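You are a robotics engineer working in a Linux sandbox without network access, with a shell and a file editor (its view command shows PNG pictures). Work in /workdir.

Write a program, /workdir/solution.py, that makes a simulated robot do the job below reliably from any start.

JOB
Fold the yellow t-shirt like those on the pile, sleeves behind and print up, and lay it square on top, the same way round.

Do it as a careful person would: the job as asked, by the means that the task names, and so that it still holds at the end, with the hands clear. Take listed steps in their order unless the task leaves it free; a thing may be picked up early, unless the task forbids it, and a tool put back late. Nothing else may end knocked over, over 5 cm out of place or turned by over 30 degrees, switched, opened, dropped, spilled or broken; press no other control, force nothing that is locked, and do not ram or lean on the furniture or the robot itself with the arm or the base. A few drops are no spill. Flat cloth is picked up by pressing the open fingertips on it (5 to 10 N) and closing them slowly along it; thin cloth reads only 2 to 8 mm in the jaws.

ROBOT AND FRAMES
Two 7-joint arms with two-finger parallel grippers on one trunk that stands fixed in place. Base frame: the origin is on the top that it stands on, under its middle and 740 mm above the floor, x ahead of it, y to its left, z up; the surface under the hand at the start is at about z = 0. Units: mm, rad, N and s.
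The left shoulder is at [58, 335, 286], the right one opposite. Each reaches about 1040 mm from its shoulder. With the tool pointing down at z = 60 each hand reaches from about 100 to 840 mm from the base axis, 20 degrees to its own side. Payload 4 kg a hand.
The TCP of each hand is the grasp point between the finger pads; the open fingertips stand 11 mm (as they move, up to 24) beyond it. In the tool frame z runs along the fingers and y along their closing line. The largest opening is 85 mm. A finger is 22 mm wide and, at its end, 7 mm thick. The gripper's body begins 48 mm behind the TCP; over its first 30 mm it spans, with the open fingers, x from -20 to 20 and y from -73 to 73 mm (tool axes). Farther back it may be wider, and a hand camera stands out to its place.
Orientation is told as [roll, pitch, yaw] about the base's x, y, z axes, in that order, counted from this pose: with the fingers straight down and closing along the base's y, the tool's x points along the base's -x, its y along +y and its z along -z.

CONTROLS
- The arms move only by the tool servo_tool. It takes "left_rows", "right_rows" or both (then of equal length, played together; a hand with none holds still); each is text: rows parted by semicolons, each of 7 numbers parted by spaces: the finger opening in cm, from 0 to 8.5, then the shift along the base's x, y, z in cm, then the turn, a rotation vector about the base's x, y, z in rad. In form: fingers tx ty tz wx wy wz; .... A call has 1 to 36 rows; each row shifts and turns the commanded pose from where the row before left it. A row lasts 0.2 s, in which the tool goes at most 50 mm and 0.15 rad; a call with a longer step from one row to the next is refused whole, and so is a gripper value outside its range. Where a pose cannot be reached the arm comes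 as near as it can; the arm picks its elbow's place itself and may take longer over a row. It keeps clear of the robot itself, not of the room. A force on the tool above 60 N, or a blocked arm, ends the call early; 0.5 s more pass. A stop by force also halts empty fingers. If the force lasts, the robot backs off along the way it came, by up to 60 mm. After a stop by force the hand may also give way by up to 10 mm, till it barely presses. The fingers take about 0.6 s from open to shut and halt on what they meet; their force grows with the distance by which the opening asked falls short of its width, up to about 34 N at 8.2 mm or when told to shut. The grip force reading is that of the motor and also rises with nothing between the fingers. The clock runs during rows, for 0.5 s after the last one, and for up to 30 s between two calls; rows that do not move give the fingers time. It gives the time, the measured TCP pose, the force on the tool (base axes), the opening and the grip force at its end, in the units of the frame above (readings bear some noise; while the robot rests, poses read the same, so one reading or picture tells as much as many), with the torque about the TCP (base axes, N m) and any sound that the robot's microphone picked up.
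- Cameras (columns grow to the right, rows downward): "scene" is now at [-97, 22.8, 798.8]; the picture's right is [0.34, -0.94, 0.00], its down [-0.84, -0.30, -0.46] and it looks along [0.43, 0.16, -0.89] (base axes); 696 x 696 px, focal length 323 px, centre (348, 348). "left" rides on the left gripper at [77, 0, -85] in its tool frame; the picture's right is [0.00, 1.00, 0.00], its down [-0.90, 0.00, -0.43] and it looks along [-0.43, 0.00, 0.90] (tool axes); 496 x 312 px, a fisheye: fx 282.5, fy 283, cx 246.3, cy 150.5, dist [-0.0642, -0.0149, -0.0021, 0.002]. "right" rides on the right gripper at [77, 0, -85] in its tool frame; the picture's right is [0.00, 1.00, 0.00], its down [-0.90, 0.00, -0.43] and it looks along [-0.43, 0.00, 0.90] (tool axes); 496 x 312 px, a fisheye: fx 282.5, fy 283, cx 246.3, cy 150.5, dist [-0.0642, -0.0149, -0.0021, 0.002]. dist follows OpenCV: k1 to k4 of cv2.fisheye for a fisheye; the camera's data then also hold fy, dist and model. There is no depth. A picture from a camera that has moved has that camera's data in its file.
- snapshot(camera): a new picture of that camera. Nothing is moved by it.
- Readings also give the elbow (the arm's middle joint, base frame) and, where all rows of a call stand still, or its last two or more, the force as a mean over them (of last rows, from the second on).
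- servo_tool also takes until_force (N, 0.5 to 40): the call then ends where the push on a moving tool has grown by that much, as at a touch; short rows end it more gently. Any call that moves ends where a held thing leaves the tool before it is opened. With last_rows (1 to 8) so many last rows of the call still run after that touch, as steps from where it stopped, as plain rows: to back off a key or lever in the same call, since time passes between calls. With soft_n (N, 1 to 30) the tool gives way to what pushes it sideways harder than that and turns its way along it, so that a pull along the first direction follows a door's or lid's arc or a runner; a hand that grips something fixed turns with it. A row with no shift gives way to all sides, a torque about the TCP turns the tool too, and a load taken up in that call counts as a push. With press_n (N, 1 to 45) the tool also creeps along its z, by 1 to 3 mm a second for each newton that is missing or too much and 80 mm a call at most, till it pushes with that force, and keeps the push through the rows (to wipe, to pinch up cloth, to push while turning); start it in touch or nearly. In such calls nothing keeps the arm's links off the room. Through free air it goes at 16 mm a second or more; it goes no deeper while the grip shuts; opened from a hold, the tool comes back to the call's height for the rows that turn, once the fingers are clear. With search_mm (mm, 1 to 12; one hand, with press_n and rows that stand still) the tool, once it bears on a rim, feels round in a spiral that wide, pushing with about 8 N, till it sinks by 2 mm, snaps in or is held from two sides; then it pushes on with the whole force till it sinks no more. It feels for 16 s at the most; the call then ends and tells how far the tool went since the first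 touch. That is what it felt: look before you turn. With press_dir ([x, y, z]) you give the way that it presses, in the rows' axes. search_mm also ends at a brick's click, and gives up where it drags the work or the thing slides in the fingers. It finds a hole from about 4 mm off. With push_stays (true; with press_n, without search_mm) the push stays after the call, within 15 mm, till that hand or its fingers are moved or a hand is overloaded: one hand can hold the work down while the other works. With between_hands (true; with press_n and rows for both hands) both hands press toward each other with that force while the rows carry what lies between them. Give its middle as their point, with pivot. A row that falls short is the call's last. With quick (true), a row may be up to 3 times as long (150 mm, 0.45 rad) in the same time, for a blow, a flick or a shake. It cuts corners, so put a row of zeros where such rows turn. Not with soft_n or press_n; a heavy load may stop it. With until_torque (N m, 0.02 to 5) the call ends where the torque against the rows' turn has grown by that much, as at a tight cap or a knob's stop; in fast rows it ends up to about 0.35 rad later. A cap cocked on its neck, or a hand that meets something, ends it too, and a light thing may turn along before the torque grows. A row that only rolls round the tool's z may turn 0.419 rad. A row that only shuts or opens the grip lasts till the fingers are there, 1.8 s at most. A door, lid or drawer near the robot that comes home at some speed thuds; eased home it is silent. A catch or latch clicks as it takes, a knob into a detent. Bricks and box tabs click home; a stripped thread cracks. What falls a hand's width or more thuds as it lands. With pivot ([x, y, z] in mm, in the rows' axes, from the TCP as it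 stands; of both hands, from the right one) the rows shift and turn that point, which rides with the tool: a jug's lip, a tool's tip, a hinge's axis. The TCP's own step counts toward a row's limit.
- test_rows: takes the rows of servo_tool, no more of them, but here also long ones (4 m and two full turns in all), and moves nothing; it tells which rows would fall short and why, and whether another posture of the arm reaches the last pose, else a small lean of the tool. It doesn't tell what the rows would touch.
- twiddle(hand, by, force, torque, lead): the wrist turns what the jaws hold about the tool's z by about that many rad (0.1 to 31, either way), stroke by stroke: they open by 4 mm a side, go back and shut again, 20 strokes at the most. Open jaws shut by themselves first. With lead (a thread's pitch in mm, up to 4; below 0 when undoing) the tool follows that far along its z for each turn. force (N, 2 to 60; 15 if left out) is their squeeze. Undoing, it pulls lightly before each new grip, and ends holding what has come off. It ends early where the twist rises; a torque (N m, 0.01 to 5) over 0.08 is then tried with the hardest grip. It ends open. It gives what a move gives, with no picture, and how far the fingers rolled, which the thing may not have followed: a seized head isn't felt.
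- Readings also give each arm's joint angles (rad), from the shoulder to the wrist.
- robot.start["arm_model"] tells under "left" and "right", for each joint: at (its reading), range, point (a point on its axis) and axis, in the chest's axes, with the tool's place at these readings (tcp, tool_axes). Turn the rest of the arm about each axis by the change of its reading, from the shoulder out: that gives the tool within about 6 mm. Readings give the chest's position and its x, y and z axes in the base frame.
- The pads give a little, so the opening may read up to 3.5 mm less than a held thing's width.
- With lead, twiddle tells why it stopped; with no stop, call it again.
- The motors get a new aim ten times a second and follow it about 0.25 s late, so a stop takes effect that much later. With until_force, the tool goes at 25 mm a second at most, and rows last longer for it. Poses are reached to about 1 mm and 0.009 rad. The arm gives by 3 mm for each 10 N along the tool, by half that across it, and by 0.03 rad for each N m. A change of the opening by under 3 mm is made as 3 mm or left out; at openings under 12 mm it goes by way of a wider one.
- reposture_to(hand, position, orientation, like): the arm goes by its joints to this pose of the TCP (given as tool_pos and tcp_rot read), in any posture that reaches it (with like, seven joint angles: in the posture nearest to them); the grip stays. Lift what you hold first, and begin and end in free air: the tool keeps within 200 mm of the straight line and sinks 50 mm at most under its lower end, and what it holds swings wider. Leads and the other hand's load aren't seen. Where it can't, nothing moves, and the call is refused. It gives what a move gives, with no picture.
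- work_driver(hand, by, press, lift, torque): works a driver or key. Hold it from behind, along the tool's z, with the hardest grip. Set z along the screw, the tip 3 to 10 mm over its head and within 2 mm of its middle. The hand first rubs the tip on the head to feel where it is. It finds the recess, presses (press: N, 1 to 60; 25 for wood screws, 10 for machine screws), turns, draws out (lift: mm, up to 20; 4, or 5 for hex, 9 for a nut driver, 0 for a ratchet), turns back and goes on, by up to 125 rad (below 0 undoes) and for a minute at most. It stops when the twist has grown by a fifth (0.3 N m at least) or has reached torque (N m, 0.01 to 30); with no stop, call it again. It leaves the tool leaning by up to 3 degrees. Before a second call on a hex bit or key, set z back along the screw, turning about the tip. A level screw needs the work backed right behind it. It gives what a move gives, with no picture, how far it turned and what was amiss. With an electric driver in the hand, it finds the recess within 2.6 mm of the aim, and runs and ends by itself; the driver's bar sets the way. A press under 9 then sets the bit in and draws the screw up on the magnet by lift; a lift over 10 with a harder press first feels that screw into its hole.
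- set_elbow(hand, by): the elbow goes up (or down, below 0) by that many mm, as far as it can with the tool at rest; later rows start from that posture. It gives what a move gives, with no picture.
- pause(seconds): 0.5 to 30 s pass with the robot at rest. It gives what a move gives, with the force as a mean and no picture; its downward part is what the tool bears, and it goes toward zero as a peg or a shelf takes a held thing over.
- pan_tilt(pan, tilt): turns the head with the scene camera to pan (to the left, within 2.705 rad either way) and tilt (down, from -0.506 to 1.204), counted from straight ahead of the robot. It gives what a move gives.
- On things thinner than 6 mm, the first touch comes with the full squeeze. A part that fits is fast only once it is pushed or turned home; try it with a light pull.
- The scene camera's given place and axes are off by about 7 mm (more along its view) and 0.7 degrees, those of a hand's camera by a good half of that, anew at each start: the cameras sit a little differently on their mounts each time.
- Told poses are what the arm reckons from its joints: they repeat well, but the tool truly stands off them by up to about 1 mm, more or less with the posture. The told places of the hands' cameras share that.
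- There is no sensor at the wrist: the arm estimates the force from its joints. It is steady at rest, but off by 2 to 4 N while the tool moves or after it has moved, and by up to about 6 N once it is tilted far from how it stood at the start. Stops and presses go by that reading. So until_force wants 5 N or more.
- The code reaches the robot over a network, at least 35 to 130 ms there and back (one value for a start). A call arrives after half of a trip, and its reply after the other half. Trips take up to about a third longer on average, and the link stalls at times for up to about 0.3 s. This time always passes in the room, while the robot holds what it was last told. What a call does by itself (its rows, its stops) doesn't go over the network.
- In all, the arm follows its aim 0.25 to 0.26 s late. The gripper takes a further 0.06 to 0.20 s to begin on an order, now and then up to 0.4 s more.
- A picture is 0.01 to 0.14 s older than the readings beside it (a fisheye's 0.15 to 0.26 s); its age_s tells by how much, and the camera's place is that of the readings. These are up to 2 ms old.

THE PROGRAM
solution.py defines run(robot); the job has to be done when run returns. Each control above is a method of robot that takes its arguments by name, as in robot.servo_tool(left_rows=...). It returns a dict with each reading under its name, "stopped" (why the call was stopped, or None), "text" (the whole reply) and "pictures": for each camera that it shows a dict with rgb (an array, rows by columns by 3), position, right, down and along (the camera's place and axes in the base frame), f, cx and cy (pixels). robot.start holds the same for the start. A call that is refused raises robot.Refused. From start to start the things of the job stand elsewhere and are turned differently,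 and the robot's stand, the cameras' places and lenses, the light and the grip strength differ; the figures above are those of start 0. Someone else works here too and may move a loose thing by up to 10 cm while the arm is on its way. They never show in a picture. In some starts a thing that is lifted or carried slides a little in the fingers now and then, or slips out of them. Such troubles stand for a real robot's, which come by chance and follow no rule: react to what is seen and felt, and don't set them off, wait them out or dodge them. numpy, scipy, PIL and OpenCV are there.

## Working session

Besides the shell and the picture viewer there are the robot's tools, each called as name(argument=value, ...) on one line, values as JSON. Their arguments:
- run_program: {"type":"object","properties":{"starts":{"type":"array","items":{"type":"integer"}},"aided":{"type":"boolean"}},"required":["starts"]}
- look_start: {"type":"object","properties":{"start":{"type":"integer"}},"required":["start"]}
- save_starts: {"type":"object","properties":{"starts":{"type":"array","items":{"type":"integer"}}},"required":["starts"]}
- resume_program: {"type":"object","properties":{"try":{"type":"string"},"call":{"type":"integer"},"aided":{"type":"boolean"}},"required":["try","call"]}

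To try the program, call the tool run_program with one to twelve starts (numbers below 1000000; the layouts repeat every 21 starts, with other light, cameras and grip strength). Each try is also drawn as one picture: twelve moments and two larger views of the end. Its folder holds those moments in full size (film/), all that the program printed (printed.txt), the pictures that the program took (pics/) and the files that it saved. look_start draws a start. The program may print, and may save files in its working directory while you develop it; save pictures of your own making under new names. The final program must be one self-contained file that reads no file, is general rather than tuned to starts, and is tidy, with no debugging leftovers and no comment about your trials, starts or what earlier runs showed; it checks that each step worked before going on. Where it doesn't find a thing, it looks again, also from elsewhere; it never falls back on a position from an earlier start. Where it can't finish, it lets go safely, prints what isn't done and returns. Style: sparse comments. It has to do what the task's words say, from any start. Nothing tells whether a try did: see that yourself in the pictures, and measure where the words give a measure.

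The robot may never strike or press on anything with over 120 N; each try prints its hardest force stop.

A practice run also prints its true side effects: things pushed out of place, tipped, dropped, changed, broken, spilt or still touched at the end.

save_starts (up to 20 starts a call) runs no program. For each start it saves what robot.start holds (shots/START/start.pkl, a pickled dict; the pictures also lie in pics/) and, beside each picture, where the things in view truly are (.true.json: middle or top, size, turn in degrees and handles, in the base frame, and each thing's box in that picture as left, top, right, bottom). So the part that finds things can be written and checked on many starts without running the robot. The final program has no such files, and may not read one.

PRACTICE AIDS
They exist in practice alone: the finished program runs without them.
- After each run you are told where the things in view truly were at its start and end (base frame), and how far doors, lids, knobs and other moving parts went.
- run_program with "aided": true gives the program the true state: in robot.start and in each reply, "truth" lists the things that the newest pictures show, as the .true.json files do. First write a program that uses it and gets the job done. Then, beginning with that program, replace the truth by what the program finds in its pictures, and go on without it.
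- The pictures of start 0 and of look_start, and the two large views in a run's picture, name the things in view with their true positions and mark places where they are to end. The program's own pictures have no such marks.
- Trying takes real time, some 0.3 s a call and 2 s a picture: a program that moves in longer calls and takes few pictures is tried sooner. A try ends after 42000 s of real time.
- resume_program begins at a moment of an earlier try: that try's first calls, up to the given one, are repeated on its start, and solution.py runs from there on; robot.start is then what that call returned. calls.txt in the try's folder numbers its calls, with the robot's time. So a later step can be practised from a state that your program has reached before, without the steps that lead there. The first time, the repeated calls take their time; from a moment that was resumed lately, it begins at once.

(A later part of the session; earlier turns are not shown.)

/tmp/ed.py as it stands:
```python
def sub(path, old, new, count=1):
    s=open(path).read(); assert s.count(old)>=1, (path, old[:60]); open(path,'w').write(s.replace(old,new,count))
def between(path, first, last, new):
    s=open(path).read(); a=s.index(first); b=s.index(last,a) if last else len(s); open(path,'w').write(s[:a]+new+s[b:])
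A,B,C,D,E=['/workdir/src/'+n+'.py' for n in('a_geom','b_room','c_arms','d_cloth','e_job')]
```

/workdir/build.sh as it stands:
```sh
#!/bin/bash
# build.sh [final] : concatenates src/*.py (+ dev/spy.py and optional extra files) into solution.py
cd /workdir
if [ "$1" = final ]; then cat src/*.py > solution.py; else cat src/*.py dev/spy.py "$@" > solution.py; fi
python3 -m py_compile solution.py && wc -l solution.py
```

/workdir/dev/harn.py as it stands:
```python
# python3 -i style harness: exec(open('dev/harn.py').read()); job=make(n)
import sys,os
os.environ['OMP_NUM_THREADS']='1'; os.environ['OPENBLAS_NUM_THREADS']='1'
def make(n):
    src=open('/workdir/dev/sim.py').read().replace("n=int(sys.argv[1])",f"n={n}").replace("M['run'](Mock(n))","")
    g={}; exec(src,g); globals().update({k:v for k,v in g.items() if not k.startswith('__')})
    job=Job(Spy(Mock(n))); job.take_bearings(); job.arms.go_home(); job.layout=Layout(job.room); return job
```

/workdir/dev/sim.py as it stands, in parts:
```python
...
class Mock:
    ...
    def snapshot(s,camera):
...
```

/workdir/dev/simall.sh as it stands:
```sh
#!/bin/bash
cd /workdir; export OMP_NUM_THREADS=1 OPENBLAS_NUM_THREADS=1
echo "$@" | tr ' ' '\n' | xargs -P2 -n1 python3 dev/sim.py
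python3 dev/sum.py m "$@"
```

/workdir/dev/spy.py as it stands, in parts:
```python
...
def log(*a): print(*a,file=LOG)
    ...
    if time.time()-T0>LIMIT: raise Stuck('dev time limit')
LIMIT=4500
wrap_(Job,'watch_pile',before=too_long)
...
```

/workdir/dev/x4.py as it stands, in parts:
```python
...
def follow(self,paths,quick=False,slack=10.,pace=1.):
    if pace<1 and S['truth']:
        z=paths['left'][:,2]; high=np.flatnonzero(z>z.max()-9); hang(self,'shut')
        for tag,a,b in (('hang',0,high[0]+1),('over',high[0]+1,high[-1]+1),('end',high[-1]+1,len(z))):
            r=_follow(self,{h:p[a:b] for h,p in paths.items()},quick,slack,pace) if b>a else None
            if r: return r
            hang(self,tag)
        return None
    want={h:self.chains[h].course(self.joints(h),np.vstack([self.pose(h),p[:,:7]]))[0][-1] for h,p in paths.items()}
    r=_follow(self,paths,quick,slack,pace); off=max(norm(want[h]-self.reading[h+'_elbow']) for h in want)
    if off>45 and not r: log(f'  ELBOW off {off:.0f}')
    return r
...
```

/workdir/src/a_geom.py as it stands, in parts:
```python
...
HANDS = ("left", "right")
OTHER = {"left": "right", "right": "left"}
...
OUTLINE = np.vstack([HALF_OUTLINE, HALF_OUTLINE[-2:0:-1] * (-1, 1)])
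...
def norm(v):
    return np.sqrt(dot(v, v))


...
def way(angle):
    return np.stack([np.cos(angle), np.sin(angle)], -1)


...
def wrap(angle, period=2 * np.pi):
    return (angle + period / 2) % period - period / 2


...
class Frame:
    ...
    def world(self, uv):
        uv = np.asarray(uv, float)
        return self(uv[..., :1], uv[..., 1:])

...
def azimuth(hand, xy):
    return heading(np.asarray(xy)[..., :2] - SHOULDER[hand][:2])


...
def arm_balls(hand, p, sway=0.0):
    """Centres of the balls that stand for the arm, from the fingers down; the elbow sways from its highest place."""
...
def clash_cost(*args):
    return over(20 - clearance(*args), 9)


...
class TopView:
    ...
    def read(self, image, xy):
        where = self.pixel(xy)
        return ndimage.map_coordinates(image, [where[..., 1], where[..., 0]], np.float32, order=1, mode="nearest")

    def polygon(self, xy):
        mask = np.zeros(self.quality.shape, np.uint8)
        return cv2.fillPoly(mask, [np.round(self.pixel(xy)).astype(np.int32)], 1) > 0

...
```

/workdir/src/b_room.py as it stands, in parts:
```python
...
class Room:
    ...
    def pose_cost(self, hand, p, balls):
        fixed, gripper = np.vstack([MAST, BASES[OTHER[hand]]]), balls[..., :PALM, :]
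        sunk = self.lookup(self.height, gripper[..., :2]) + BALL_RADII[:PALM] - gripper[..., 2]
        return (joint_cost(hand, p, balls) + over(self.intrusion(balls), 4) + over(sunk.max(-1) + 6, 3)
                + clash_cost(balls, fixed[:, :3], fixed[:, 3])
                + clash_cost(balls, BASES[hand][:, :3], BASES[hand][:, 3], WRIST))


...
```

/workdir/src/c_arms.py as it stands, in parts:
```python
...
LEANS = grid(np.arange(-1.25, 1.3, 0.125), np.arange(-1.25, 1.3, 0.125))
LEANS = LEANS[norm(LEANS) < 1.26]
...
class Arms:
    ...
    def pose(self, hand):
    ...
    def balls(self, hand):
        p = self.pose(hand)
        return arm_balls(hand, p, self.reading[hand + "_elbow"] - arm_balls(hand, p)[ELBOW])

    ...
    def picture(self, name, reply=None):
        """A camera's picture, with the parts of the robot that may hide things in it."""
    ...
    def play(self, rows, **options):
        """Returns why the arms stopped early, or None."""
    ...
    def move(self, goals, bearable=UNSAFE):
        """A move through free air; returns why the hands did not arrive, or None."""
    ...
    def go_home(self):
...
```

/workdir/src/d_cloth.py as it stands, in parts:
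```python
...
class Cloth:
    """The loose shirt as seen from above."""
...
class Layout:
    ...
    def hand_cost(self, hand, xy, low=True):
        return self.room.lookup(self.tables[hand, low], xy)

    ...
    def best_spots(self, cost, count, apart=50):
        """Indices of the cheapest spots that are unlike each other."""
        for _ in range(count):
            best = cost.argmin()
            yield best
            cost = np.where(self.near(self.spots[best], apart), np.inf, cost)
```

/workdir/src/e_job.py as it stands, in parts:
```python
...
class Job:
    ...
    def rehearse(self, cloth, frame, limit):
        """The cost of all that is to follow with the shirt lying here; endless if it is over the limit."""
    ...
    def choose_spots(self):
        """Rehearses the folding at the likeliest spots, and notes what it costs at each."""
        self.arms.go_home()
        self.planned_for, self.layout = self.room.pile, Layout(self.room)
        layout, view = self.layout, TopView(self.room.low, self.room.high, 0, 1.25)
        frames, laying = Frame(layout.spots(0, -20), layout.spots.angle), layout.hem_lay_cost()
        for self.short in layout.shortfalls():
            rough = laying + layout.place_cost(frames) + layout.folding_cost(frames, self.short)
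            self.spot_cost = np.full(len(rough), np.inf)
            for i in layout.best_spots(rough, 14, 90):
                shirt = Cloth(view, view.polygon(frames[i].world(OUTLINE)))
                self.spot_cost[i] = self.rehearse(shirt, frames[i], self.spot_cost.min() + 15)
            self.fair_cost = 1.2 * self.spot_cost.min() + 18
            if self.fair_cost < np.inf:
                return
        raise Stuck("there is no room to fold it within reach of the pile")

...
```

```bash
cd /workdir; cat > /tmp/p.py <<'E'
exec(open('/tmp/ed.py').read())
sub(E,"""            for i in layout.best_spots(rough, 14, 90):
                shirt = Cloth(view, view.polygon(frames[i].world(OUTLINE)))
                self.spot_cost[i] = self.rehearse(shirt, frames[i], self.spot_cost.min() + 15)
""","""            for tried, i in enumerate(layout.best_spots(rough, 12, 90)):
                if tried < 5 or self.spot_cost.min() < np.inf:
                    shirt = Cloth(view, view.polygon(frames[i].world(OUTLINE)))
                    self.spot_cost[i] = self.rehearse(shirt, frames[i], self.spot_cost.min() + 15)
""")
sub('/workdir/dev/spy.py',"LIMIT=4500","LIMIT=6500")
sub('/workdir/dev/x4.py',"if pace<1 and S['truth']:","if pace<1 and S['truth'] and len(paths)==2:")
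E
python3 /tmp/p.py; cp dev/x4.py dev/x5.py; cat >> dev/x5.py <<'EOF'

# ---- side views of the finished pile, and whether patting flattens it
def side_views(job,tag):
    arms,pile=job.arms,job.room.pile; c=pile(0,36); done=[]; opts=[]
    for hand in HANDS:
        for a in np.arange(0,6.28,.2):
            for d in (150,200,250):
                for lean,z in ((1.2,125),(1.0,130)):
                    xy=c-way(a)*d; az=azimuth(hand,xy); p=pose(xy,z,az+wrap(a+np.pi-az),85,way(a)*lean); b=arm_balls(hand,p)
                    opts.append((job.room.pose_cost(hand,p,b)+clash_cost(b,arms.balls(OTHER[hand]))+(lean<1.1)*.5+abs(d-200)/100,hand,a,p))
    for cost,hand,a,p in sorted(opts,key=lambda o:o[0]):
        if cost>8 or len(done)==2: break
        if any(abs(wrap(a-b))<1 for b in done): continue
        up=p.copy(); up[2]=220
        if not arms.move({hand:up},25) and not arms.move({hand:p},25):
            done.append(a); cv2.imwrite(f'side_{tag}{len(done)}.png',arms.picture(hand)['rgb'][...,::-1]); log('SIDE',tag,hand,round(np.degrees(wrap(a-pile.angle))),S['truth'] and S['truth']['top_z']); arms.move({hand:up})
        arms.go_home()
def pat(job):
    arms,pile=job.arms,job.room.pile
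    hand=min(HANDS,key=lambda h:job.layout.hand_cost(h,pile(0,36)))
    for u,v in ((-45,-35),(45,-35),(45,30),(-45,30),(-45,95),(45,95)):
        xy=pile(u,v); az=azimuth(hand,xy); ps=[pose(xy,115,az+t,45,l) for t in (0,-.8,.8,-1.6,1.6) for l in LEANS[norm(LEANS)<.5]]
        ps=np.array(ps); low=ps.copy(); low[:,2]=62; cost=job.room.pose_cost(hand,low,arm_balls(hand,low))+3*norm(ps[:,4:6])+.3*abs(ps[:,3]-az)
        if cost.min()>8 or arms.move({hand:ps[cost.argmin()]},30): continue
        arms.follow({hand:low[cost.argmin()][None]},slack=20); arms.play({hand:[[4.5,0,0,0,0,0,0]]*5},press_n=12,press_dir=[0,0,-1]); arms.follow({hand:ps[cost.argmin()][None]})
    arms.go_home(); arms.robot.snapshot(camera='scene'); log('PATTED',S['truth'])
_faults=Job.faults
def faults(job,before):
    r=_faults(job,before)
    if r[1]<1:
        log('BEFORE',S['truth']); side_views(job,'a'); pat(job); side_views(job,'b'); _faults(job,before)
    return r
Job.faults=faults
EOF
./build.sh dev/x5.py; timeout 570 dev/simall.sh 1 5 | cut -c1-250; grep -E "SIDE|PATTED|Error|RESULT|ROWWARN" /tmp/m_start{1,5}/log.txt | cut -c1-200 | head -20
```

```text
1792 solution.py
1 t(0.2@-121)0 T(5.9@-106)0 H(12.8@104)12 [23/35]|F1 F6 G2 S4  R:10_end fault 0.58  R:11_end fault 0.58  t 281.8 real 133
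5 t(0.4@105)0 T(6.4@75)4 H(7.7@-30)2 [23/47]|F2 F3 G8 S4  R:09_end fault 0.70  R:10_end fault 0.70  t 273.9 real 155
/tmp/m_start1/log.txt:== RESULT 10_end fault 0.58 [-1.   8.5] 5.0 
/tmp/m_start1/log.txt:SIDE a left -98 None
/tmp/m_start1/log.txt:SIDE a right 33 None
/tmp/m_start1/log.txt:PATTED None
/tmp/m_start1/log.txt:SIDE b left -98 None
/tmp/m_start1/log.txt:SIDE b right 33 None
/tmp/m_start1/log.txt:== RESULT 11_end fault 0.58 [-1.   8.5] 5.0 
/tmp/m_start5/log.txt:== RESULT 09_end fault 0.70 [-1.3  4.5] -6.0 
/tmp/m_start5/log.txt:SIDE a right -90 None
/tmp/m_start5/log.txt:SIDE a left 48 None
/tmp/m_start5/log.txt:PATTED None
/tmp/m_start5/log.txt:SIDE b right -90 None
/tmp/m_start5/log.txt:SIDE b left 48 None
/tmp/m_start5/log.txt:== RESULT 10_end fault 0.70 [-1.3  4.5] -6.0 
```

```bash
cd /workdir; grep -A3 -E "== (half_folds|stackings)" /tmp/m_start1/log.txt | grep -E "PLAN|==" | cut -c1-200; grep -E "fit|^PILE" /tmp/m_start1/log.txt; ls /tmp/m_start1; cat dev/show.py; python3 dev/show.py -1.5 3 /tmp/m_start1/08_shirt.pkl /tmp/m_start1/09_shirt.pkl /tmp/m_start1/10_end.pkl
```

```text
== half_folds call 124
PLAN call 125 cpu 0.5 l [506.2  60.6] -> [413.  427.6] maxlean 0.28 r [378.8  25.5] -> [284.3 397.6] maxlean 0.40 costs 2.0 [2]
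== stackings call 139
PLAN call 140 cpu 0.5 l [444.1 270. ] -> [207.7 -18.5] maxlean 0.35 r [334.2 242.2] -> [ 146.9 -114.2] maxlean 0.45 costs 4.0 [4]
PILE [ 257.  -110.3] 336.5 match 0.35 r 45.3
PILE [ 254.3 -115.4] 327.5 match 0.35 r 45.3
PILE [ 254.3 -115.4] 327.5 match 0.35 r 45.3
PILE [ 254.3 -115.4] 327.5 match 0.35 r 45.3
  fit [101.5 385.9] -30.8 miss -19..33
PILE [ 254.1 -115.9] 326.5 match 0.34 r 45.3
  fit [450.2  18. ] 104.4 miss -3..2
  fit [448.7  17.5] 104.3 miss -2..2
PILE [ 254.3 -115.4] 327.5 match 0.35 r 45.3
01_pile.pkl
02_pile.pkl
03_shirt.pkl
04_shirt.pkl
05_shirt.pkl
06_shirt.pkl
07_shirt.pkl
08_shirt.pkl
09_shirt.pkl
10_end.pkl
11_end.pkl
log.txt
side_a1.png
side_a2.png
side_b1.png
side_b2.png
# show.py scale cols files... -> v/a.png (x up, y left); truth: red=hem corners, cyan=sleeve tips, white=neck; grips green(left)/magenta(right)
import sys,pickle,cv2,numpy as np
sc=float(sys.argv[1]);cols=int(sys.argv[2]);ims=[]
for f in sys.argv[3:]:
    r=pickle.load(open(f,'rb'));im=np.zeros((560,560,3),'u1');a=r['rgb'][:,:,::-1];im[:a.shape[0],:a.shape[1]]=a
    px=lambda p:tuple(int(v) for v in np.round((np.array(p[:2])-r['low'])/r['step']))
    t=r['truth']
    if t and 'end' not in f:
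        for k,p in enumerate(t['own_corners']+[t['neck']]): cv2.circle(im,px(p),5,[(0,0,255),(0,0,255),(255,255,0),(255,255,0),(255,255,255)][k],2)
    for h,at,out,end in r['marks']: cv2.line(im,px(at),px(at+out*38),(0,255,0) if h=='left' else (255,0,255),3)
    if 'frame' in r:
        o,an=r['frame'];v=np.array([np.cos(an),np.sin(an)]);u=np.array([-v[1],v[0]])
        cv2.polylines(im,[np.array([px(o+u*a+v*b) for a,b in((-92,-74),(92,-74),(92,146),(-92,146))])],True,(255,255,255),1)
    im=np.ascontiguousarray(im.transpose(1,0,2)[::-1,::-1])
    if sc<0: im=np.ascontiguousarray(im[130:430,130:430])
    im=cv2.resize(im,None,fx=abs(sc),fy=abs(sc),interpolation=cv2.INTER_AREA if abs(sc)<1 else cv2.INTER_CUBIC)
    cv2.putText(im,f.split('start')[1][:-4].replace('_shirt',''),(3,14),0,.5,(255,255,255),1);ims.append(im)
while len(ims)%cols: ims.append(ims[0]*0)
cv2.imwrite('/workdir/v/a.png',np.vstack([np.hstack(ims[i:i+cols]) for i in range(0,len(ims),cols)]))
```

View /workdir/v/a.png

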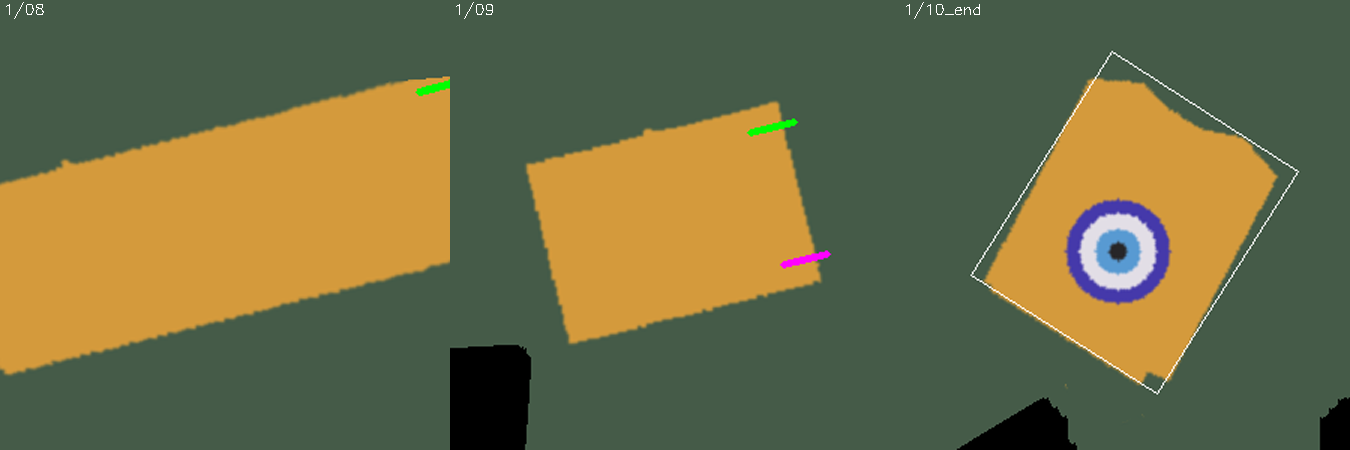

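```bash
cd /workdir
./build.sh dev/x5.py
```

```text
1792 solution.py
```

run_program(starts=[189,193,195,197,199,200,202,203,204,205,206,208], aided=true)

```text
start 189: the program ran to its end; ended at 867 s after 360 calls; force stops 0; side effects: none; picture: runs/021_start189/film.png
truly, at the start (base frame, mm): yellow souvenir t-shirt middle [248.0, 100.0, 26.0], its own corners (two of the hem, then the upper outer ends) [[232.0, 111.0, 1.0], [252.0, 47.0, 1.0], [264.0, 7.0, 5.0], [201.0, 187.0, 1.0]], the middle of its top edge [221.0, -11.0, 1.0], 24% lying open; folded yellow t-shirt middle [257.0, 441.0, 31.0], turned 99.0 degrees; folded yellow t-shirt middle [254.0, 444.0, 10.0], turned 96.0 degrees
truly, at the end (base frame, mm): yellow souvenir t-shirt middle [263.0, 443.0, 56.0], its own corners (two of the hem, then the upper outer ends) [[193.0, 364.0, 43.0], [168.0, 480.0, 46.0], [216.0, 475.0, 55.0], [202.0, 482.0, 63.0]], the middle of its top edge [156.0, 421.0, 43.0], 27% lying open; folded yellow t-shirt middle [257.0, 441.0, 31.0], turned 99.0 degrees; folded yellow t-shirt middle [254.0, 444.0, 10.0], turned 96.0 degrees

start 193: the program ran to its end; ended at 561 s after 271 calls; force stops 0; side effects: none; picture: runs/021_start193/film.png
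truly, at the start (base frame, mm): yellow souvenir t-shirt middle [229.0, 63.0, 26.0], its own corners (two of the hem, then the upper outer ends) [[248.0, 59.0, 1.0], [206.0, 111.0, 1.0], [180.0, 144.0, 5.0], [305.0, -1.0, 1.0]], the middle of its top edge [213.0, 177.0, 1.0], 24% lying open; folded yellow t-shirt middle [258.0, -252.0, 31.0], turned -88.0 degrees; folded yellow t-shirt middle [257.0, -260.0, 10.0], turned -91.0 degrees; cord bracelet bundle middle [570.0, -310.0, 17.0], turned -84.0 degrees; cord bracelet bundle middle [570.0, -470.0, 17.0], turned -98.0 degrees
truly, at the end (base frame, mm): yellow souvenir t-shirt middle [436.0, 302.0, 15.0], its own corners (two of the hem, then the upper outer ends) [[466.0, 152.0, 2.0], [560.0, 375.0, 22.0], [459.0, 270.0, 14.0], [347.0, 197.0, 10.0]], the middle of its top edge [552.0, 308.0, 2.0], 32% lying open; cord bracelet bundle middle [570.0, -470.0, 17.0], turned -98.0 degrees; cord bracelet bundle middle [570.0, -310.0, 17.0], turned -84.0 degrees; folded yellow t-shirt middle [258.0, -252.0, 31.0], turned -88.0 degrees; folded yellow t-shirt middle [257.0, -260.0, 10.0], turned -91.0 degrees
CRASH ValueError('zero-size array to reduction operation maximum which has no identity')

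start 195: the program ran to its end; ended at 673 s after 243 calls; force stops 0; side effects: none; picture: runs/021_start195/film.png
truly, at the start (base frame, mm): yellow souvenir t-shirt middle [186.0, -58.0, 26.0], its own corners (two of the hem, then the upper outer ends) [[169.0, -50.0, 1.0], [201.0, -109.0, 1.0], [221.0, -146.0, 5.0], [123.0, 18.0, 1.0]], the middle of its top edge [182.0, -173.0, 1.0], 24% lying open; folded yellow t-shirt middle [277.0, 283.0, 31.0], turned 111.0 degrees; folded yellow t-shirt middle [275.0, 290.0, 10.0], turned 109.0 degrees
truly, at the end (base frame, mm): yellow souvenir t-shirt middle [247.0, -146.0, 6.0], its own corners (two of the hem, then the upper outer ends) [[463.0, -2.0, 3.0], [167.0, 84.0, 12.0], [8.0, -218.0, 11.0], [422.0, -326.0, 15.0]], the middle of its top edge [235.0, -148.0, 11.0], 71% lying open; folded yellow t-shirt middle [277.0, 283.0, 31.0], turned 111.0 degrees; folded yellow t-shirt middle [275.0, 290.0, 10.0], turned 109.0 degrees
The shirt is not folded and on the pile: dev time limit

start 197: the program ran to its end; ended at 1212 s after 287 calls; force stops 0; side effects: none; picture: runs/021_start197/film.png
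truly, at the start (base frame, mm): yellow souvenir t-shirt middle [226.0, -253.0, 26.0], its own corners (two of the hem, then the upper outer ends) [[242.0, -263.0, 1.0], [219.0, -200.0, 1.0], [204.0, -161.0, 5.0], [278.0, -337.0, 1.0]], the middle of its top edge [246.0, -140.0, 1.0], 24% lying open; cord bracelet bundle middle [520.0, -560.0, 17.0], turned -84.0 degrees; cord bracelet bundle middle [520.0, -720.0, 17.0], turned -98.0 degrees; folded yellow t-shirt middle [71.0, -543.0, 31.0], turned -106.0 degrees
truly, at the end (base frame, mm): yellow souvenir t-shirt middle [398.0, -102.0, 17.0], its own corners (two of the hem, then the upper outer ends) [[420.0, -163.0, 1.0], [376.0, -242.0, 2.0], [446.0, -231.0, 1.0], [433.0, -112.0, 23.0]], the middle of its top edge [460.0, -116.0, 38.0], 29% lying open; cord bracelet bundle middle [520.0, -560.0, 17.0], turned -84.0 degrees; cord bracelet bundle middle [520.0, -720.0, 17.0], turned -98.0 degrees; folded yellow t-shirt middle [-16.0, -535.0, 10.0], turned -104.0 degrees; folded yellow t-shirt middle [-40.0, -516.0, 31.0], turned -103.0 degrees
The shirt is not folded and on the pile: there is no room to fold it within reach of the pile

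start 199: the program ran to its end; ended at 597 s after 368 calls; force stops 0; side effects: none; picture: runs/021_start199/film.png
truly, at the start (base frame, mm): yellow souvenir t-shirt middle [235.0, 62.0, 26.0], its own corners (two of the hem, then the upper outer ends) [[252.0, 53.0, 1.0], [226.0, 115.0, 1.0], [209.0, 153.0, 5.0], [291.0, -19.0, 1.0]], the middle of its top edge [250.0, 176.0, 1.0], 24% lying open; folded yellow t-shirt middle [261.0, -272.0, 31.0], turned -96.0 degrees; cord bracelet bundle middle [570.0, -310.0, 17.0], turned -84.0 degrees; folded yellow t-shirt middle [259.0, -286.0, 10.0], turned -99.0 degrees; cord bracelet bundle middle [570.0, -470.0, 17.0], turned -98.0 degrees
truly, at the end (base frame, mm): yellow souvenir t-shirt middle [235.0, -284.0, 56.0], its own corners (two of the hem, then the upper outer ends) [[308.0, -281.0, 46.0], [303.0, -344.0, 46.0], [250.0, -233.0, 51.0], [300.0, -292.0, 50.0]], the middle of its top edge [352.0, -326.0, 43.0], 25% lying open; cord bracelet bundle middle [570.0, -470.0, 17.0], turned -98.0 degrees; folded yellow t-shirt middle [261.0, -272.0, 31.0], turned -96.0 degrees; folded yellow t-shirt middle [259.0, -286.0, 10.0], turned -99.0 degrees; cord bracelet bundle middle [570.0, -310.0, 17.0], turned -84.0 degrees

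start 200: the program ran to its end; ended at 697 s after 259 calls; force stops 0; side effects: none; picture: runs/021_start200/film.png
truly, at the start (base frame, mm): yellow souvenir t-shirt middle [294.0, 212.0, 26.0], its own corners (two of the hem, then the upper outer ends) [[309.0, 200.0, 1.0], [292.0, 265.0, 1.0], [280.0, 305.0, 5.0], [338.0, 123.0, 1.0]], the middle of its top edge [324.0, 323.0, 1.0], 24% lying open; folded yellow t-shirt middle [221.0, -80.0, 31.0], turned -90.0 degrees; folded yellow t-shirt middle [220.0, -90.0, 10.0], turned -93.0 degrees; cord bracelet bundle middle [570.0, -110.0, 17.0], turned -84.0 degrees
truly, at the end (base frame, mm): yellow souvenir t-shirt middle [322.0, 214.0, 5.0], its own corners (two of the hem, then the upper outer ends) [[599.0, 236.0, 9.0], [431.0, -35.0, 2.0], [127.0, 71.0, 3.0], [333.0, 427.0, 1.0]], the middle of its top edge [152.0, 309.0, 2.0], 96% lying open; cord bracelet bundle middle [570.0, -270.0, 17.0], turned -98.0 degrees; cord bracelet bundle middle [570.0, -110.0, 17.0], turned -84.0 degrees; folded yellow t-shirt middle [221.0, -80.0, 31.0], turned -90.0 degrees; folded yellow t-shirt middle [220.0, -90.0, 10.0], turned -93.0 degrees
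The shirt is not folded and on the pile: dev time limit

start 202: the program ran to its end; ended at 632 s after 277 calls; force stops 0; side effects: none; picture: runs/021_start202/film.png
truly, at the start (base frame, mm): yellow souvenir t-shirt middle [278.0, 80.0, 26.0], its own corners (two of the hem, then the upper outer ends) [[295.0, 71.0, 1.0], [269.0, 133.0, 1.0], [252.0, 171.0, 5.0], [333.0, -2.0, 1.0]], the middle of its top edge [293.0, 194.0, 1.0], 24% lying open; folded yellow t-shirt middle [264.0, -134.0, 31.0], turned -105.0 degrees; folded yellow t-shirt middle [259.0, -142.0, 10.0], turned -108.0 degrees; cord bracelet bundle middle [570.0, -210.0, 17.0], turned -84.0 degrees
truly, at the end (base frame, mm): yellow souvenir t-shirt middle [294.0, 216.0, 17.0], its own corners (two of the hem, then the upper outer ends) [[246.0, 287.0, 49.0], [352.0, 278.0, 39.0], [285.0, 219.0, 16.0], [265.0, 247.0, 12.0]], the middle of its top edge [200.0, 291.0, 2.0], 25% lying open; cord bracelet bundle middle [570.0, -370.0, 17.0], turned -98.0 degrees; cord bracelet bundle middle [570.0, -210.0, 17.0], turned -84.0 degrees; folded yellow t-shirt middle [263.0, -134.0, 31.0], turned -105.0 degrees; folded yellow t-shirt middle [259.0, -142.0, 10.0], turned -108.0 degrees
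The shirt is not folded and on the pile: dev time limit

start 203: the program ran to its end; ended at 685 s after 271 calls; force stops 0; side effects: none; picture: runs/021_start203/film.png
truly, at the start (base frame, mm): yellow souvenir t-shirt middle [255.0, 95.0, 26.0], its own corners (two of the hem, then the upper outer ends) [[240.0, 107.0, 1.0], [252.0, 41.0, 1.0], [260.0, 0.0, 5.0], [218.0, 186.0, 1.0]], the middle of its top edge [215.0, -13.0, 1.0], 24% lying open; folded yellow t-shirt middle [296.0, 380.0, 31.0], turned 75.0 degrees; folded yellow t-shirt middle [300.0, 388.0, 10.0], turned 72.0 degrees
truly, at the end (base frame, mm): yellow souvenir t-shirt middle [267.0, -73.0, 6.0], its own corners (two of the hem, then the upper outer ends) [[425.0, 134.0, 12.0], [126.0, 141.0, 12.0], [67.0, -218.0, 6.0], [492.0, -182.0, 10.0]], the middle of its top edge [249.0, -104.0, 15.0], 76% lying open; folded yellow t-shirt middle [296.0, 380.0, 31.0], turned 75.0 degrees; folded yellow t-shirt middle [300.0, 388.0, 10.0], turned 72.0 degrees
The shirt is not folded and on the pile: dev time limit

start 204: the program ran to its end; ended at 732 s after 308 calls; force stops 0; side effects: none; picture: runs/021_start204/film.png
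truly, at the start (base frame, mm): yellow souvenir t-shirt middle [256.0, 249.0, 26.0], its own corners (two of the hem, then the upper outer ends) [[237.0, 252.0, 1.0], [282.0, 203.0, 1.0], [311.0, 172.0, 5.0], [176.0, 308.0, 1.0]], the middle of its top edge [280.0, 137.0, 1.0], 24% lying open; folded yellow t-shirt middle [288.0, 517.0, 31.0], turned 87.0 degrees; folded yellow t-shirt middle [289.0, 529.0, 10.0], turned 84.0 degrees
truly, at the end (base frame, mm): yellow souvenir t-shirt middle [253.0, -129.0, 12.0], its own corners (two of the hem, then the upper outer ends) [[349.0, 65.0, 8.0], [502.0, -193.0, 13.0], [238.0, -46.0, 2.0], [144.0, -199.0, 28.0]], the middle of its top edge [82.0, -224.0, 6.0], 49% lying open; folded yellow t-shirt middle [288.0, 517.0, 31.0], turned 87.0 degrees; folded yellow t-shirt middle [289.0, 529.0, 10.0], turned 84.0 degrees
The shirt is not folded and on the pile: dev time limit

start 205: the program ran to its end; ended at 784 s after 294 calls; force stops 0; side effects: none; picture: runs/021_start205/film.png
truly, at the start (base frame, mm): yellow souvenir t-shirt middle [228.0, 211.0, 26.0], its own corners (two of the hem, then the upper outer ends) [[242.0, 198.0, 1.0], [233.0, 264.0, 1.0], [227.0, 306.0, 5.0], [260.0, 118.0, 1.0]], the middle of its top edge [273.0, 317.0, 1.0], 24% lying open; cord bracelet bundle middle [520.0, -160.0, 17.0], turned -84.0 degrees; folded yellow t-shirt middle [177.0, -148.0, 31.0], turned -88.0 degrees; folded yellow t-shirt middle [176.0, -156.0, 10.0], turned -91.0 degrees; cord bracelet bundle middle [520.0, -320.0, 17.0], turned -98.0 degrees
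truly, at the end (base frame, mm): yellow souvenir t-shirt middle [169.0, -143.0, 55.0], its own corners (two of the hem, then the upper outer ends) [[258.0, -131.0, 44.0], [260.0, -191.0, 45.0], [198.0, -98.0, 50.0], [188.0, -140.0, 53.0]], the middle of its top edge [273.0, -143.0, 44.0], 25% lying open; cord bracelet bundle middle [520.0, -320.0, 17.0], turned -98.0 degrees; cord bracelet bundle middle [520.0, -160.0, 17.0], turned -84.0 degrees; folded yellow t-shirt middle [177.0, -148.0, 31.0], turned -88.0 degrees; folded yellow t-shirt middle [176.0, -156.0, 10.0], turned -91.0 degrees

start 206: the program ran to its end; ended at 474 s after 228 calls; force stops 0; side effects: none; picture: runs/021_start206/film.png
truly, at the start (base frame, mm): yellow souvenir t-shirt middle [257.0, 118.0, 26.0], its own corners (two of the hem, then the upper outer ends) [[238.0, 121.0, 1.0], [283.0, 72.0, 1.0], [312.0, 41.0, 5.0], [177.0, 176.0, 1.0]], the middle of its top edge [281.0, 6.0, 1.0], 24% lying open; folded yellow t-shirt middle [286.0, 404.0, 31.0], turned 106.0 degrees; folded yellow t-shirt middle [283.0, 408.0, 10.0], turned 104.0 degrees
truly, at the end (base frame, mm): yellow souvenir t-shirt middle [301.0, 401.0, 55.0], its own corners (two of the hem, then the upper outer ends) [[222.0, 316.0, 43.0], [214.0, 429.0, 53.0], [244.0, 401.0, 59.0], [276.0, 383.0, 49.0]], the middle of its top edge [204.0, 343.0, 43.0], 27% lying open; folded yellow t-shirt middle [286.0, 404.0, 31.0], turned 106.0 degrees; folded yellow t-shirt middle [283.0, 408.0, 10.0], turned 104.0 degrees

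start 208: the program ran to its end; ended at 545 s after 247 calls; force stops 0; side effects: none; picture: runs/021_start208/film.png
truly, at the start (base frame, mm): yellow souvenir t-shirt middle [283.0, -197.0, 26.0], its own corners (two of the hem, then the upper outer ends) [[300.0, -204.0, 1.0], [268.0, -146.0, 1.0], [247.0, -109.0, 5.0], [347.0, -272.0, 1.0]], the middle of its top edge [285.0, -82.0, 1.0], 24% lying open; cord bracelet bundle middle [570.0, -510.0, 17.0], turned -84.0 degrees; folded yellow t-shirt middle [242.0, -519.0, 31.0], turned -117.0 degrees; folded yellow t-shirt middle [235.0, -521.0, 10.0], turned -119.0 degrees; cord bracelet bundle middle [570.0, -670.0, 17.0], turned -98.0 degrees
truly, at the end (base frame, mm): yellow souvenir t-shirt middle [240.0, -531.0, 56.0], its own corners (two of the hem, then the upper outer ends) [[326.0, -537.0, 51.0], [264.0, -623.0, 45.0], [272.0, -565.0, 46.0], [302.0, -535.0, 54.0]], the middle of its top edge [331.0, -600.0, 39.0], 25% lying open; folded yellow t-shirt middle [242.0, -519.0, 31.0], turned -117.0 degrees; folded yellow t-shirt middle [235.0, -521.0, 10.0], turned -119.0 degrees; cord bracelet bundle middle [570.0, -510.0, 17.0], turned -84.0 degrees; cord bracelet bundle middle [570.0, -670.0, 17.0], turned -98.0 degrees
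```

```bash
cd /workdir; python3 dev/sum.py 021 420; grep -h -A12 Traceback runs/021_start193/log.txt | tail -30 | cut -c1-200; tail -12 runs/021_start193/log.txt | cut -c1-200
```

```text
189 #02t0 #03T12 #04H11 #05[11/30]|F3 #06F1 #07G1 eee#08<the lower half did not fold straig>#09t0 e#10t2 #11T2 #12T1 e#13H1 e#14H2 #15[14/30]|F1 #16F4 #17G2 #18S3  R:19_end fault 0.30  R:20_end fault 0.33  t 866.6 real 7342
193 #02t0 #03T2 #04T4 #05H1 #06H4 #07[28/34]|F1 #08F5 e#09G5 #10S11 ee R:11_end fault 9.72 Ot1 #12<Traceback (most recent c> t 560.7 real 5607
195 #02t0 #03T1 #04T2 #05T3 e#06T4 #07T5 #08T2 #09T2 #10T6 #11T2 ee#12T2 #13T2 #14T3  t 668.7 real 6717
197 #03t2 #04T1 #05H3 e#06[13/32]|F1 #07F1 #08G3 #09S7 D0  R:10_end fault 5.20 Ot14 <there is no room to fold it within> t 686.0 real 6758
199 #02t0 #03T1 #04H3 e#05H2 #06[22/40]|F1 #07F5 e#08G3 #09S12  R:10_end fault 0.66  R:11_end fault 0.65  t 597.2 real 5560
200 #02t0 #03T1 #04H6 e#05[35/43]|F1 #06F2 #07G8 #08S8 {[147](right hand): blocked (hand on the other arm); the comma}#09t0 #10T1 #11T15 e#12H6 #13H3 #14[inf/43]H10  t 694.7 real 6584
202 #02t1 #03T1 e#04T8 #05H4 #06H11 #07[18/36]|F3 #08F0 #09G4 ee#10S3  R:11_end fault 1.13 Ot1 #12T0 e#13H3 #14[18/36]|F3 #15F0 #16G6 ee<the cloth slipped out> t 626.8 real 6559
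203 #02t0 e#03T8 #04H6 e#05[12/31]|F1 #06F1 e#07G5 #08S3  R:09_end fault 1.10 Ot1 #10T7 #11H1 #12H10 #13H2 e#14T3 #15T7  t 684.6 real 6730
204 #02t3 #03T1 #04H6 #05[11/36]|F2 #06F1 #07G4 eee<the pinch came up empty>#08T2 e#09T9 #10T3 #11T2 e#12T1 #13T2 #14H2 #15[12/36]|F3 #16<a side did not fold straight>#17T6  t 722.5 real 6569
205 #02t0 #03T1 e#04T3 e#05H3 #06H45 #07H9 #08[26/50]|F2 #09F0 #10G9 #11S13  R:12_end fault 0.96  R:13_end fault 0.86  t 784.2 real 6061
206 #02t0 e#03T10 ee#04H1 #05[9/34]|F1 e#06F3 #07G2 e#08S2  R:09_end fault 0.76 {[177](left hand): blocked; the commanded pose is now the meas}{[199](left hand): the held thing left the tool; the commanded}{[216](left hand): blocked (hand on something outside); the co} R:10_end fault 0.99  t 474.3 real 5099
208 #03t0 #04T6 #05H10 #06[12/29]|F1 #07F0 #08G5 #09S6  R:10_end fault 0.99  R:11_end fault 1.05  t 545.0 real 5065
Traceback (most recent call last):
  File "solution.py", line 1736, in run
    try: _run(Spy(robot))
         ~~~~^^^^^^^^^^^^
  File "solution.py", line 1620, in run
    job.do()
    ~~~~~~^^
  File "solution.py", line 1605, in do
    if self.step():
       ~~~~~~~~~^^
  File "solution.py", line 1590, in step
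    frame = self.spread(cloth)
  File "solution.py", line 1431, in spread
    frame = self.spread(cloth)
  File "solution.py", line 1431, in spread
    frame = hem and cloth.flat_frame(hem[0])
                    ~~~~~~~~~~~~~~~~^^^^^^^^
  File "solution.py", line 1047, in flat_frame
    stray = np.abs(uv[uv[:, 1] < 200, 0]).max() - HALF_WIDTH
            ~~~~~~~~~~~~~~~~~~~~~~~~~~~~~~~~~^^
ValueError: zero-size array to reduction operation maximum which has no identity

DONE t 560.7 real 5607
```

```bash
cd /workdir; for d in runs/021_start*; do echo "-- $d"; grep -E "RESULT|CHOSEN|== can|PATTED|BEFORE|SIDE" $d/log.txt | sed -E "s/\{'name.*('top_z': [0-9.]+).*/\1/" | cut -c1-250; done
```

```text
-- runs/021_start189
CHOSEN cpu 119
== can 11/30 [159. 202.] @-58 short 0 place 4 2 2! 3 1 cpu 5
== can 14/30 [ 163. -198.] @64 short 0 place 3 1 6 1 3 cpu 15
== RESULT 19_end fault 0.30 [ 7.9 11.6] 2.5 box [[-86, 90], [100, 88], [71, -110], [-75, -102]] own [[63, 74], [-53, 78], [-40, 33], [-49, 46]] neck [1, 99] top 84.0
BEFORE 'top_z': 84.0
SIDE a left -111 84.0
SIDE a left 129 84.0
PATTED 'top_z': 76.0
SIDE b left -111 76.0
SIDE b left 129 76.0
== RESULT 20_end fault 0.33 [ 9.3 12.1] 1.0 box [[-85, 94], [100, 90], [72, -112], [-75, -102]] own [[66, 75], [-52, 82], [-40, 35], [-49, 48]] neck [4, 103] top 76.0
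-- runs/021_start193
CHOSEN cpu 162
== can 28/34 [265. -93.] @76 short 0 place 11 3 9 1 5 cpu 11
== RESULT 11_end fault 9.72 [21.5 13.8] -83.5 box [[-64, 110], [95, 104], [77, -101], [-65, -94]] own [[32, 77], [-65, 87], [67, 19], [13, 25]] neck [26, 107] top 78.0
-- runs/021_start195
CHOSEN cpu 129
-- runs/021_start197
CHOSEN cpu 366
== can 13/32 [ 390. -279.] @121 short 170 place 3 3 6 1 1 cpu 4
== RESULT 10_end fault 5.20 [ -12.  -108.9] 0.5 box [[68, 224], [78, 28], [-62, 8], [-106, 198]] own [[36, 229], [-85, 202], [-13, 138], [11, 142]] neck [-22, 210] top 72.0
-- runs/021_start199
CHOSEN cpu 151
== can 22/40 [ 265. -101.] @78 short 0 place 7 4 6!! 1 4 cpu 7
== RESULT 10_end fault 0.66 [-18.3   3.9] 5.0 box [[41, 104], [62, -108], [-70, -116], [-100, 98]] own [[-4, 48], [-64, 49], [38, -15], [-15, 40]] neck [-48, 95] top 83.0
BEFORE 'top_z': 83.0
SIDE a left -125 83.0
SIDE a right -22 83.0
PATTED 'top_z': 76.0
SIDE b left -125 76.0
SIDE b right -22 76.0
== RESULT 11_end fault 0.65 [-17.  -0.] 4.5 box [[47, 103], [63, -115], [-73, -127], [-100, 99]] own [[-4, 48], [-67, 49], [38, -15], [-16, 41]] neck [-44, 96] top 76.0
-- runs/021_start200
CHOSEN cpu 103
== can 35/43 [214.  99.] @76 short 0 place 9 7 16 1 1 cpu 27
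== can inf/43 [419. 455.] @-105 short 0 place 4 38 4 x cpu 7
-- runs/021_start202
CHOSEN cpu 109
== can 18/36 [536.  58.] @147 short 0 place 4 6! 5 3 0 cpu 2
== RESULT 11_end fault 1.13 [2.2 7.8] 2.0 box [[95, 88], [68, -123], [-80, -89], [-69, 98]] own [[56, 58], [-24, 79], [15, -1], [43, 41]] neck [16, 96] top 83.0
== can 18/36 [550.  68.] @150 short 0 place 5 5 4 3 0 cpu 2
-- runs/021_start203
CHOSEN cpu 103
== can 12/31 [243. 169.] @-75 short 0 place 6 2 3 1 1 cpu 2
== RESULT 09_end fault 1.10 [0.8 1.7] 5.5 box [[101, 77], [77, -109], [-82, -108], [-91, 92]] own [[29, 81], [-48, 79], [-13, 52], [-13, 33]] neck [5, 99] top 82.0
-- runs/021_start204
CHOSEN cpu 130
== can 11/36 [151. 242.] @-62 short 0 place 3 2 3 2 1 cpu 2
== can 12/36 [147. 225.] @-61 short 0 place 3 2 3 3 1 cpu 3
-- runs/021_start205
CHOSEN cpu 185
== can 26/50 [482.  62.] @148 short 0 place 2 8! 13 2 0 cpu 18
== RESULT 12_end fault 0.96 [18.   4.3] -5.0 box [[79, 103], [88, -91], [-67, -105], [-98, 77]] own [[13, 76], [-46, 78], [50, 22], [7, 11]] neck [2, 91] top 80.0
BEFORE 'top_z': 80.0
SIDE a left -132 80.0
SIDE a right 10 80.0
PATTED 'top_z': 76.0
SIDE b left -132 76.0
SIDE b right -2 76.0
== RESULT 13_end fault 0.86 [16.9  5. ] -5.0 box [[80, 101], [87, -91], [-68, -111], [-96, 82]] own [[14, 82], [-46, 81], [49, 23], [8, 11]] neck [2, 96] top 76.0
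-- runs/021_start206
CHOSEN cpu 89
== can 9/34 [ 172. -191.] @58 short 0 place 3 1 3 1 1 cpu 3
== RESULT 09_end fault 0.76 [17.2 -3.2] -6.5 box [[-75, 85], [112, 79], [74, -121], [-75, -103]] own [[64, 81], [-45, 59], [-13, 42], [16, 19]] neck [32, 88] top 88.0
BEFORE 'top_z': 88.0
SIDE a left -130 88.0
SIDE a left 122 88.0
PATTED 'top_z': 82.0
SIDE b left -130 82.0
SIDE b left 122 82.0
== RESULT 10_end fault 0.99 [16.3 -3.4] -8.5 box [[-73, 86], [115, 79], [75, -120], [-76, -103]] own [[67, 86], [-44, 62], [-9, 41], [17, 15]] neck [36, 96] top 82.0
-- runs/021_start208
CHOSEN cpu 117
== can 12/29 [577. -13.] @-180 short 0 place 0 5 6 1 0 cpu 2
== RESULT 10_end fault 0.99 [-11.4  13. ] -8.5 box [[52, 120], [68, -89], [-67, -104], [-107, 100]] own [[22, 75], [-81, 61], [-27, 46], [12, 57]] neck [-33, 111] top 84.0
BEFORE 'top_z': 84.0
SIDE a left -105 84.0
SIDE a right 25 84.0
PATTED 'top_z': 78.0
SIDE b left -105 78.0
SIDE b right 25 78.0
== RESULT 11_end fault 1.05 [-11.8  18.9] -9.0 box [[56, 125], [68, -92], [-65, -104], [-107, 104]] own [[22, 83], [-83, 67], [-27, 48], [13, 61]] neck [-32, 116] top 78.0
```

```bash
cd /workdir; python3 dev/show.py -1.15 4 runs/021_start189/19_end.pkl runs/021_start189/20_end.pkl runs/021_start193/11_end.pkl runs/021_start197/10_end.pkl runs/021_start199/10_end.pkl runs/021_start199/11_end.pkl runs/021_start202/11_end.pkl runs/021_start203/09_end.pkl runs/021_start205/12_end.pkl runs/021_start206/09_end.pkl runs/021_start208/10_end.pkl runs/021_start208/11_end.pkl; python3 - <<'E'
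import cv2,numpy as np
rows=[]
for s in (189,199,205,208):
    rows.append(np.hstack([cv2.resize(cv2.imread(f'/workdir/runs/021_start{s}/side_{t}.png')[::-1,::-1][60:290,70:430],None,fx=1.1,fy=1.1) for t in ('a1','b1','a2','b2')]))
cv2.imwrite('/workdir/v/b.png',np.vstack(rows))
E
```

```text
(no output)
```

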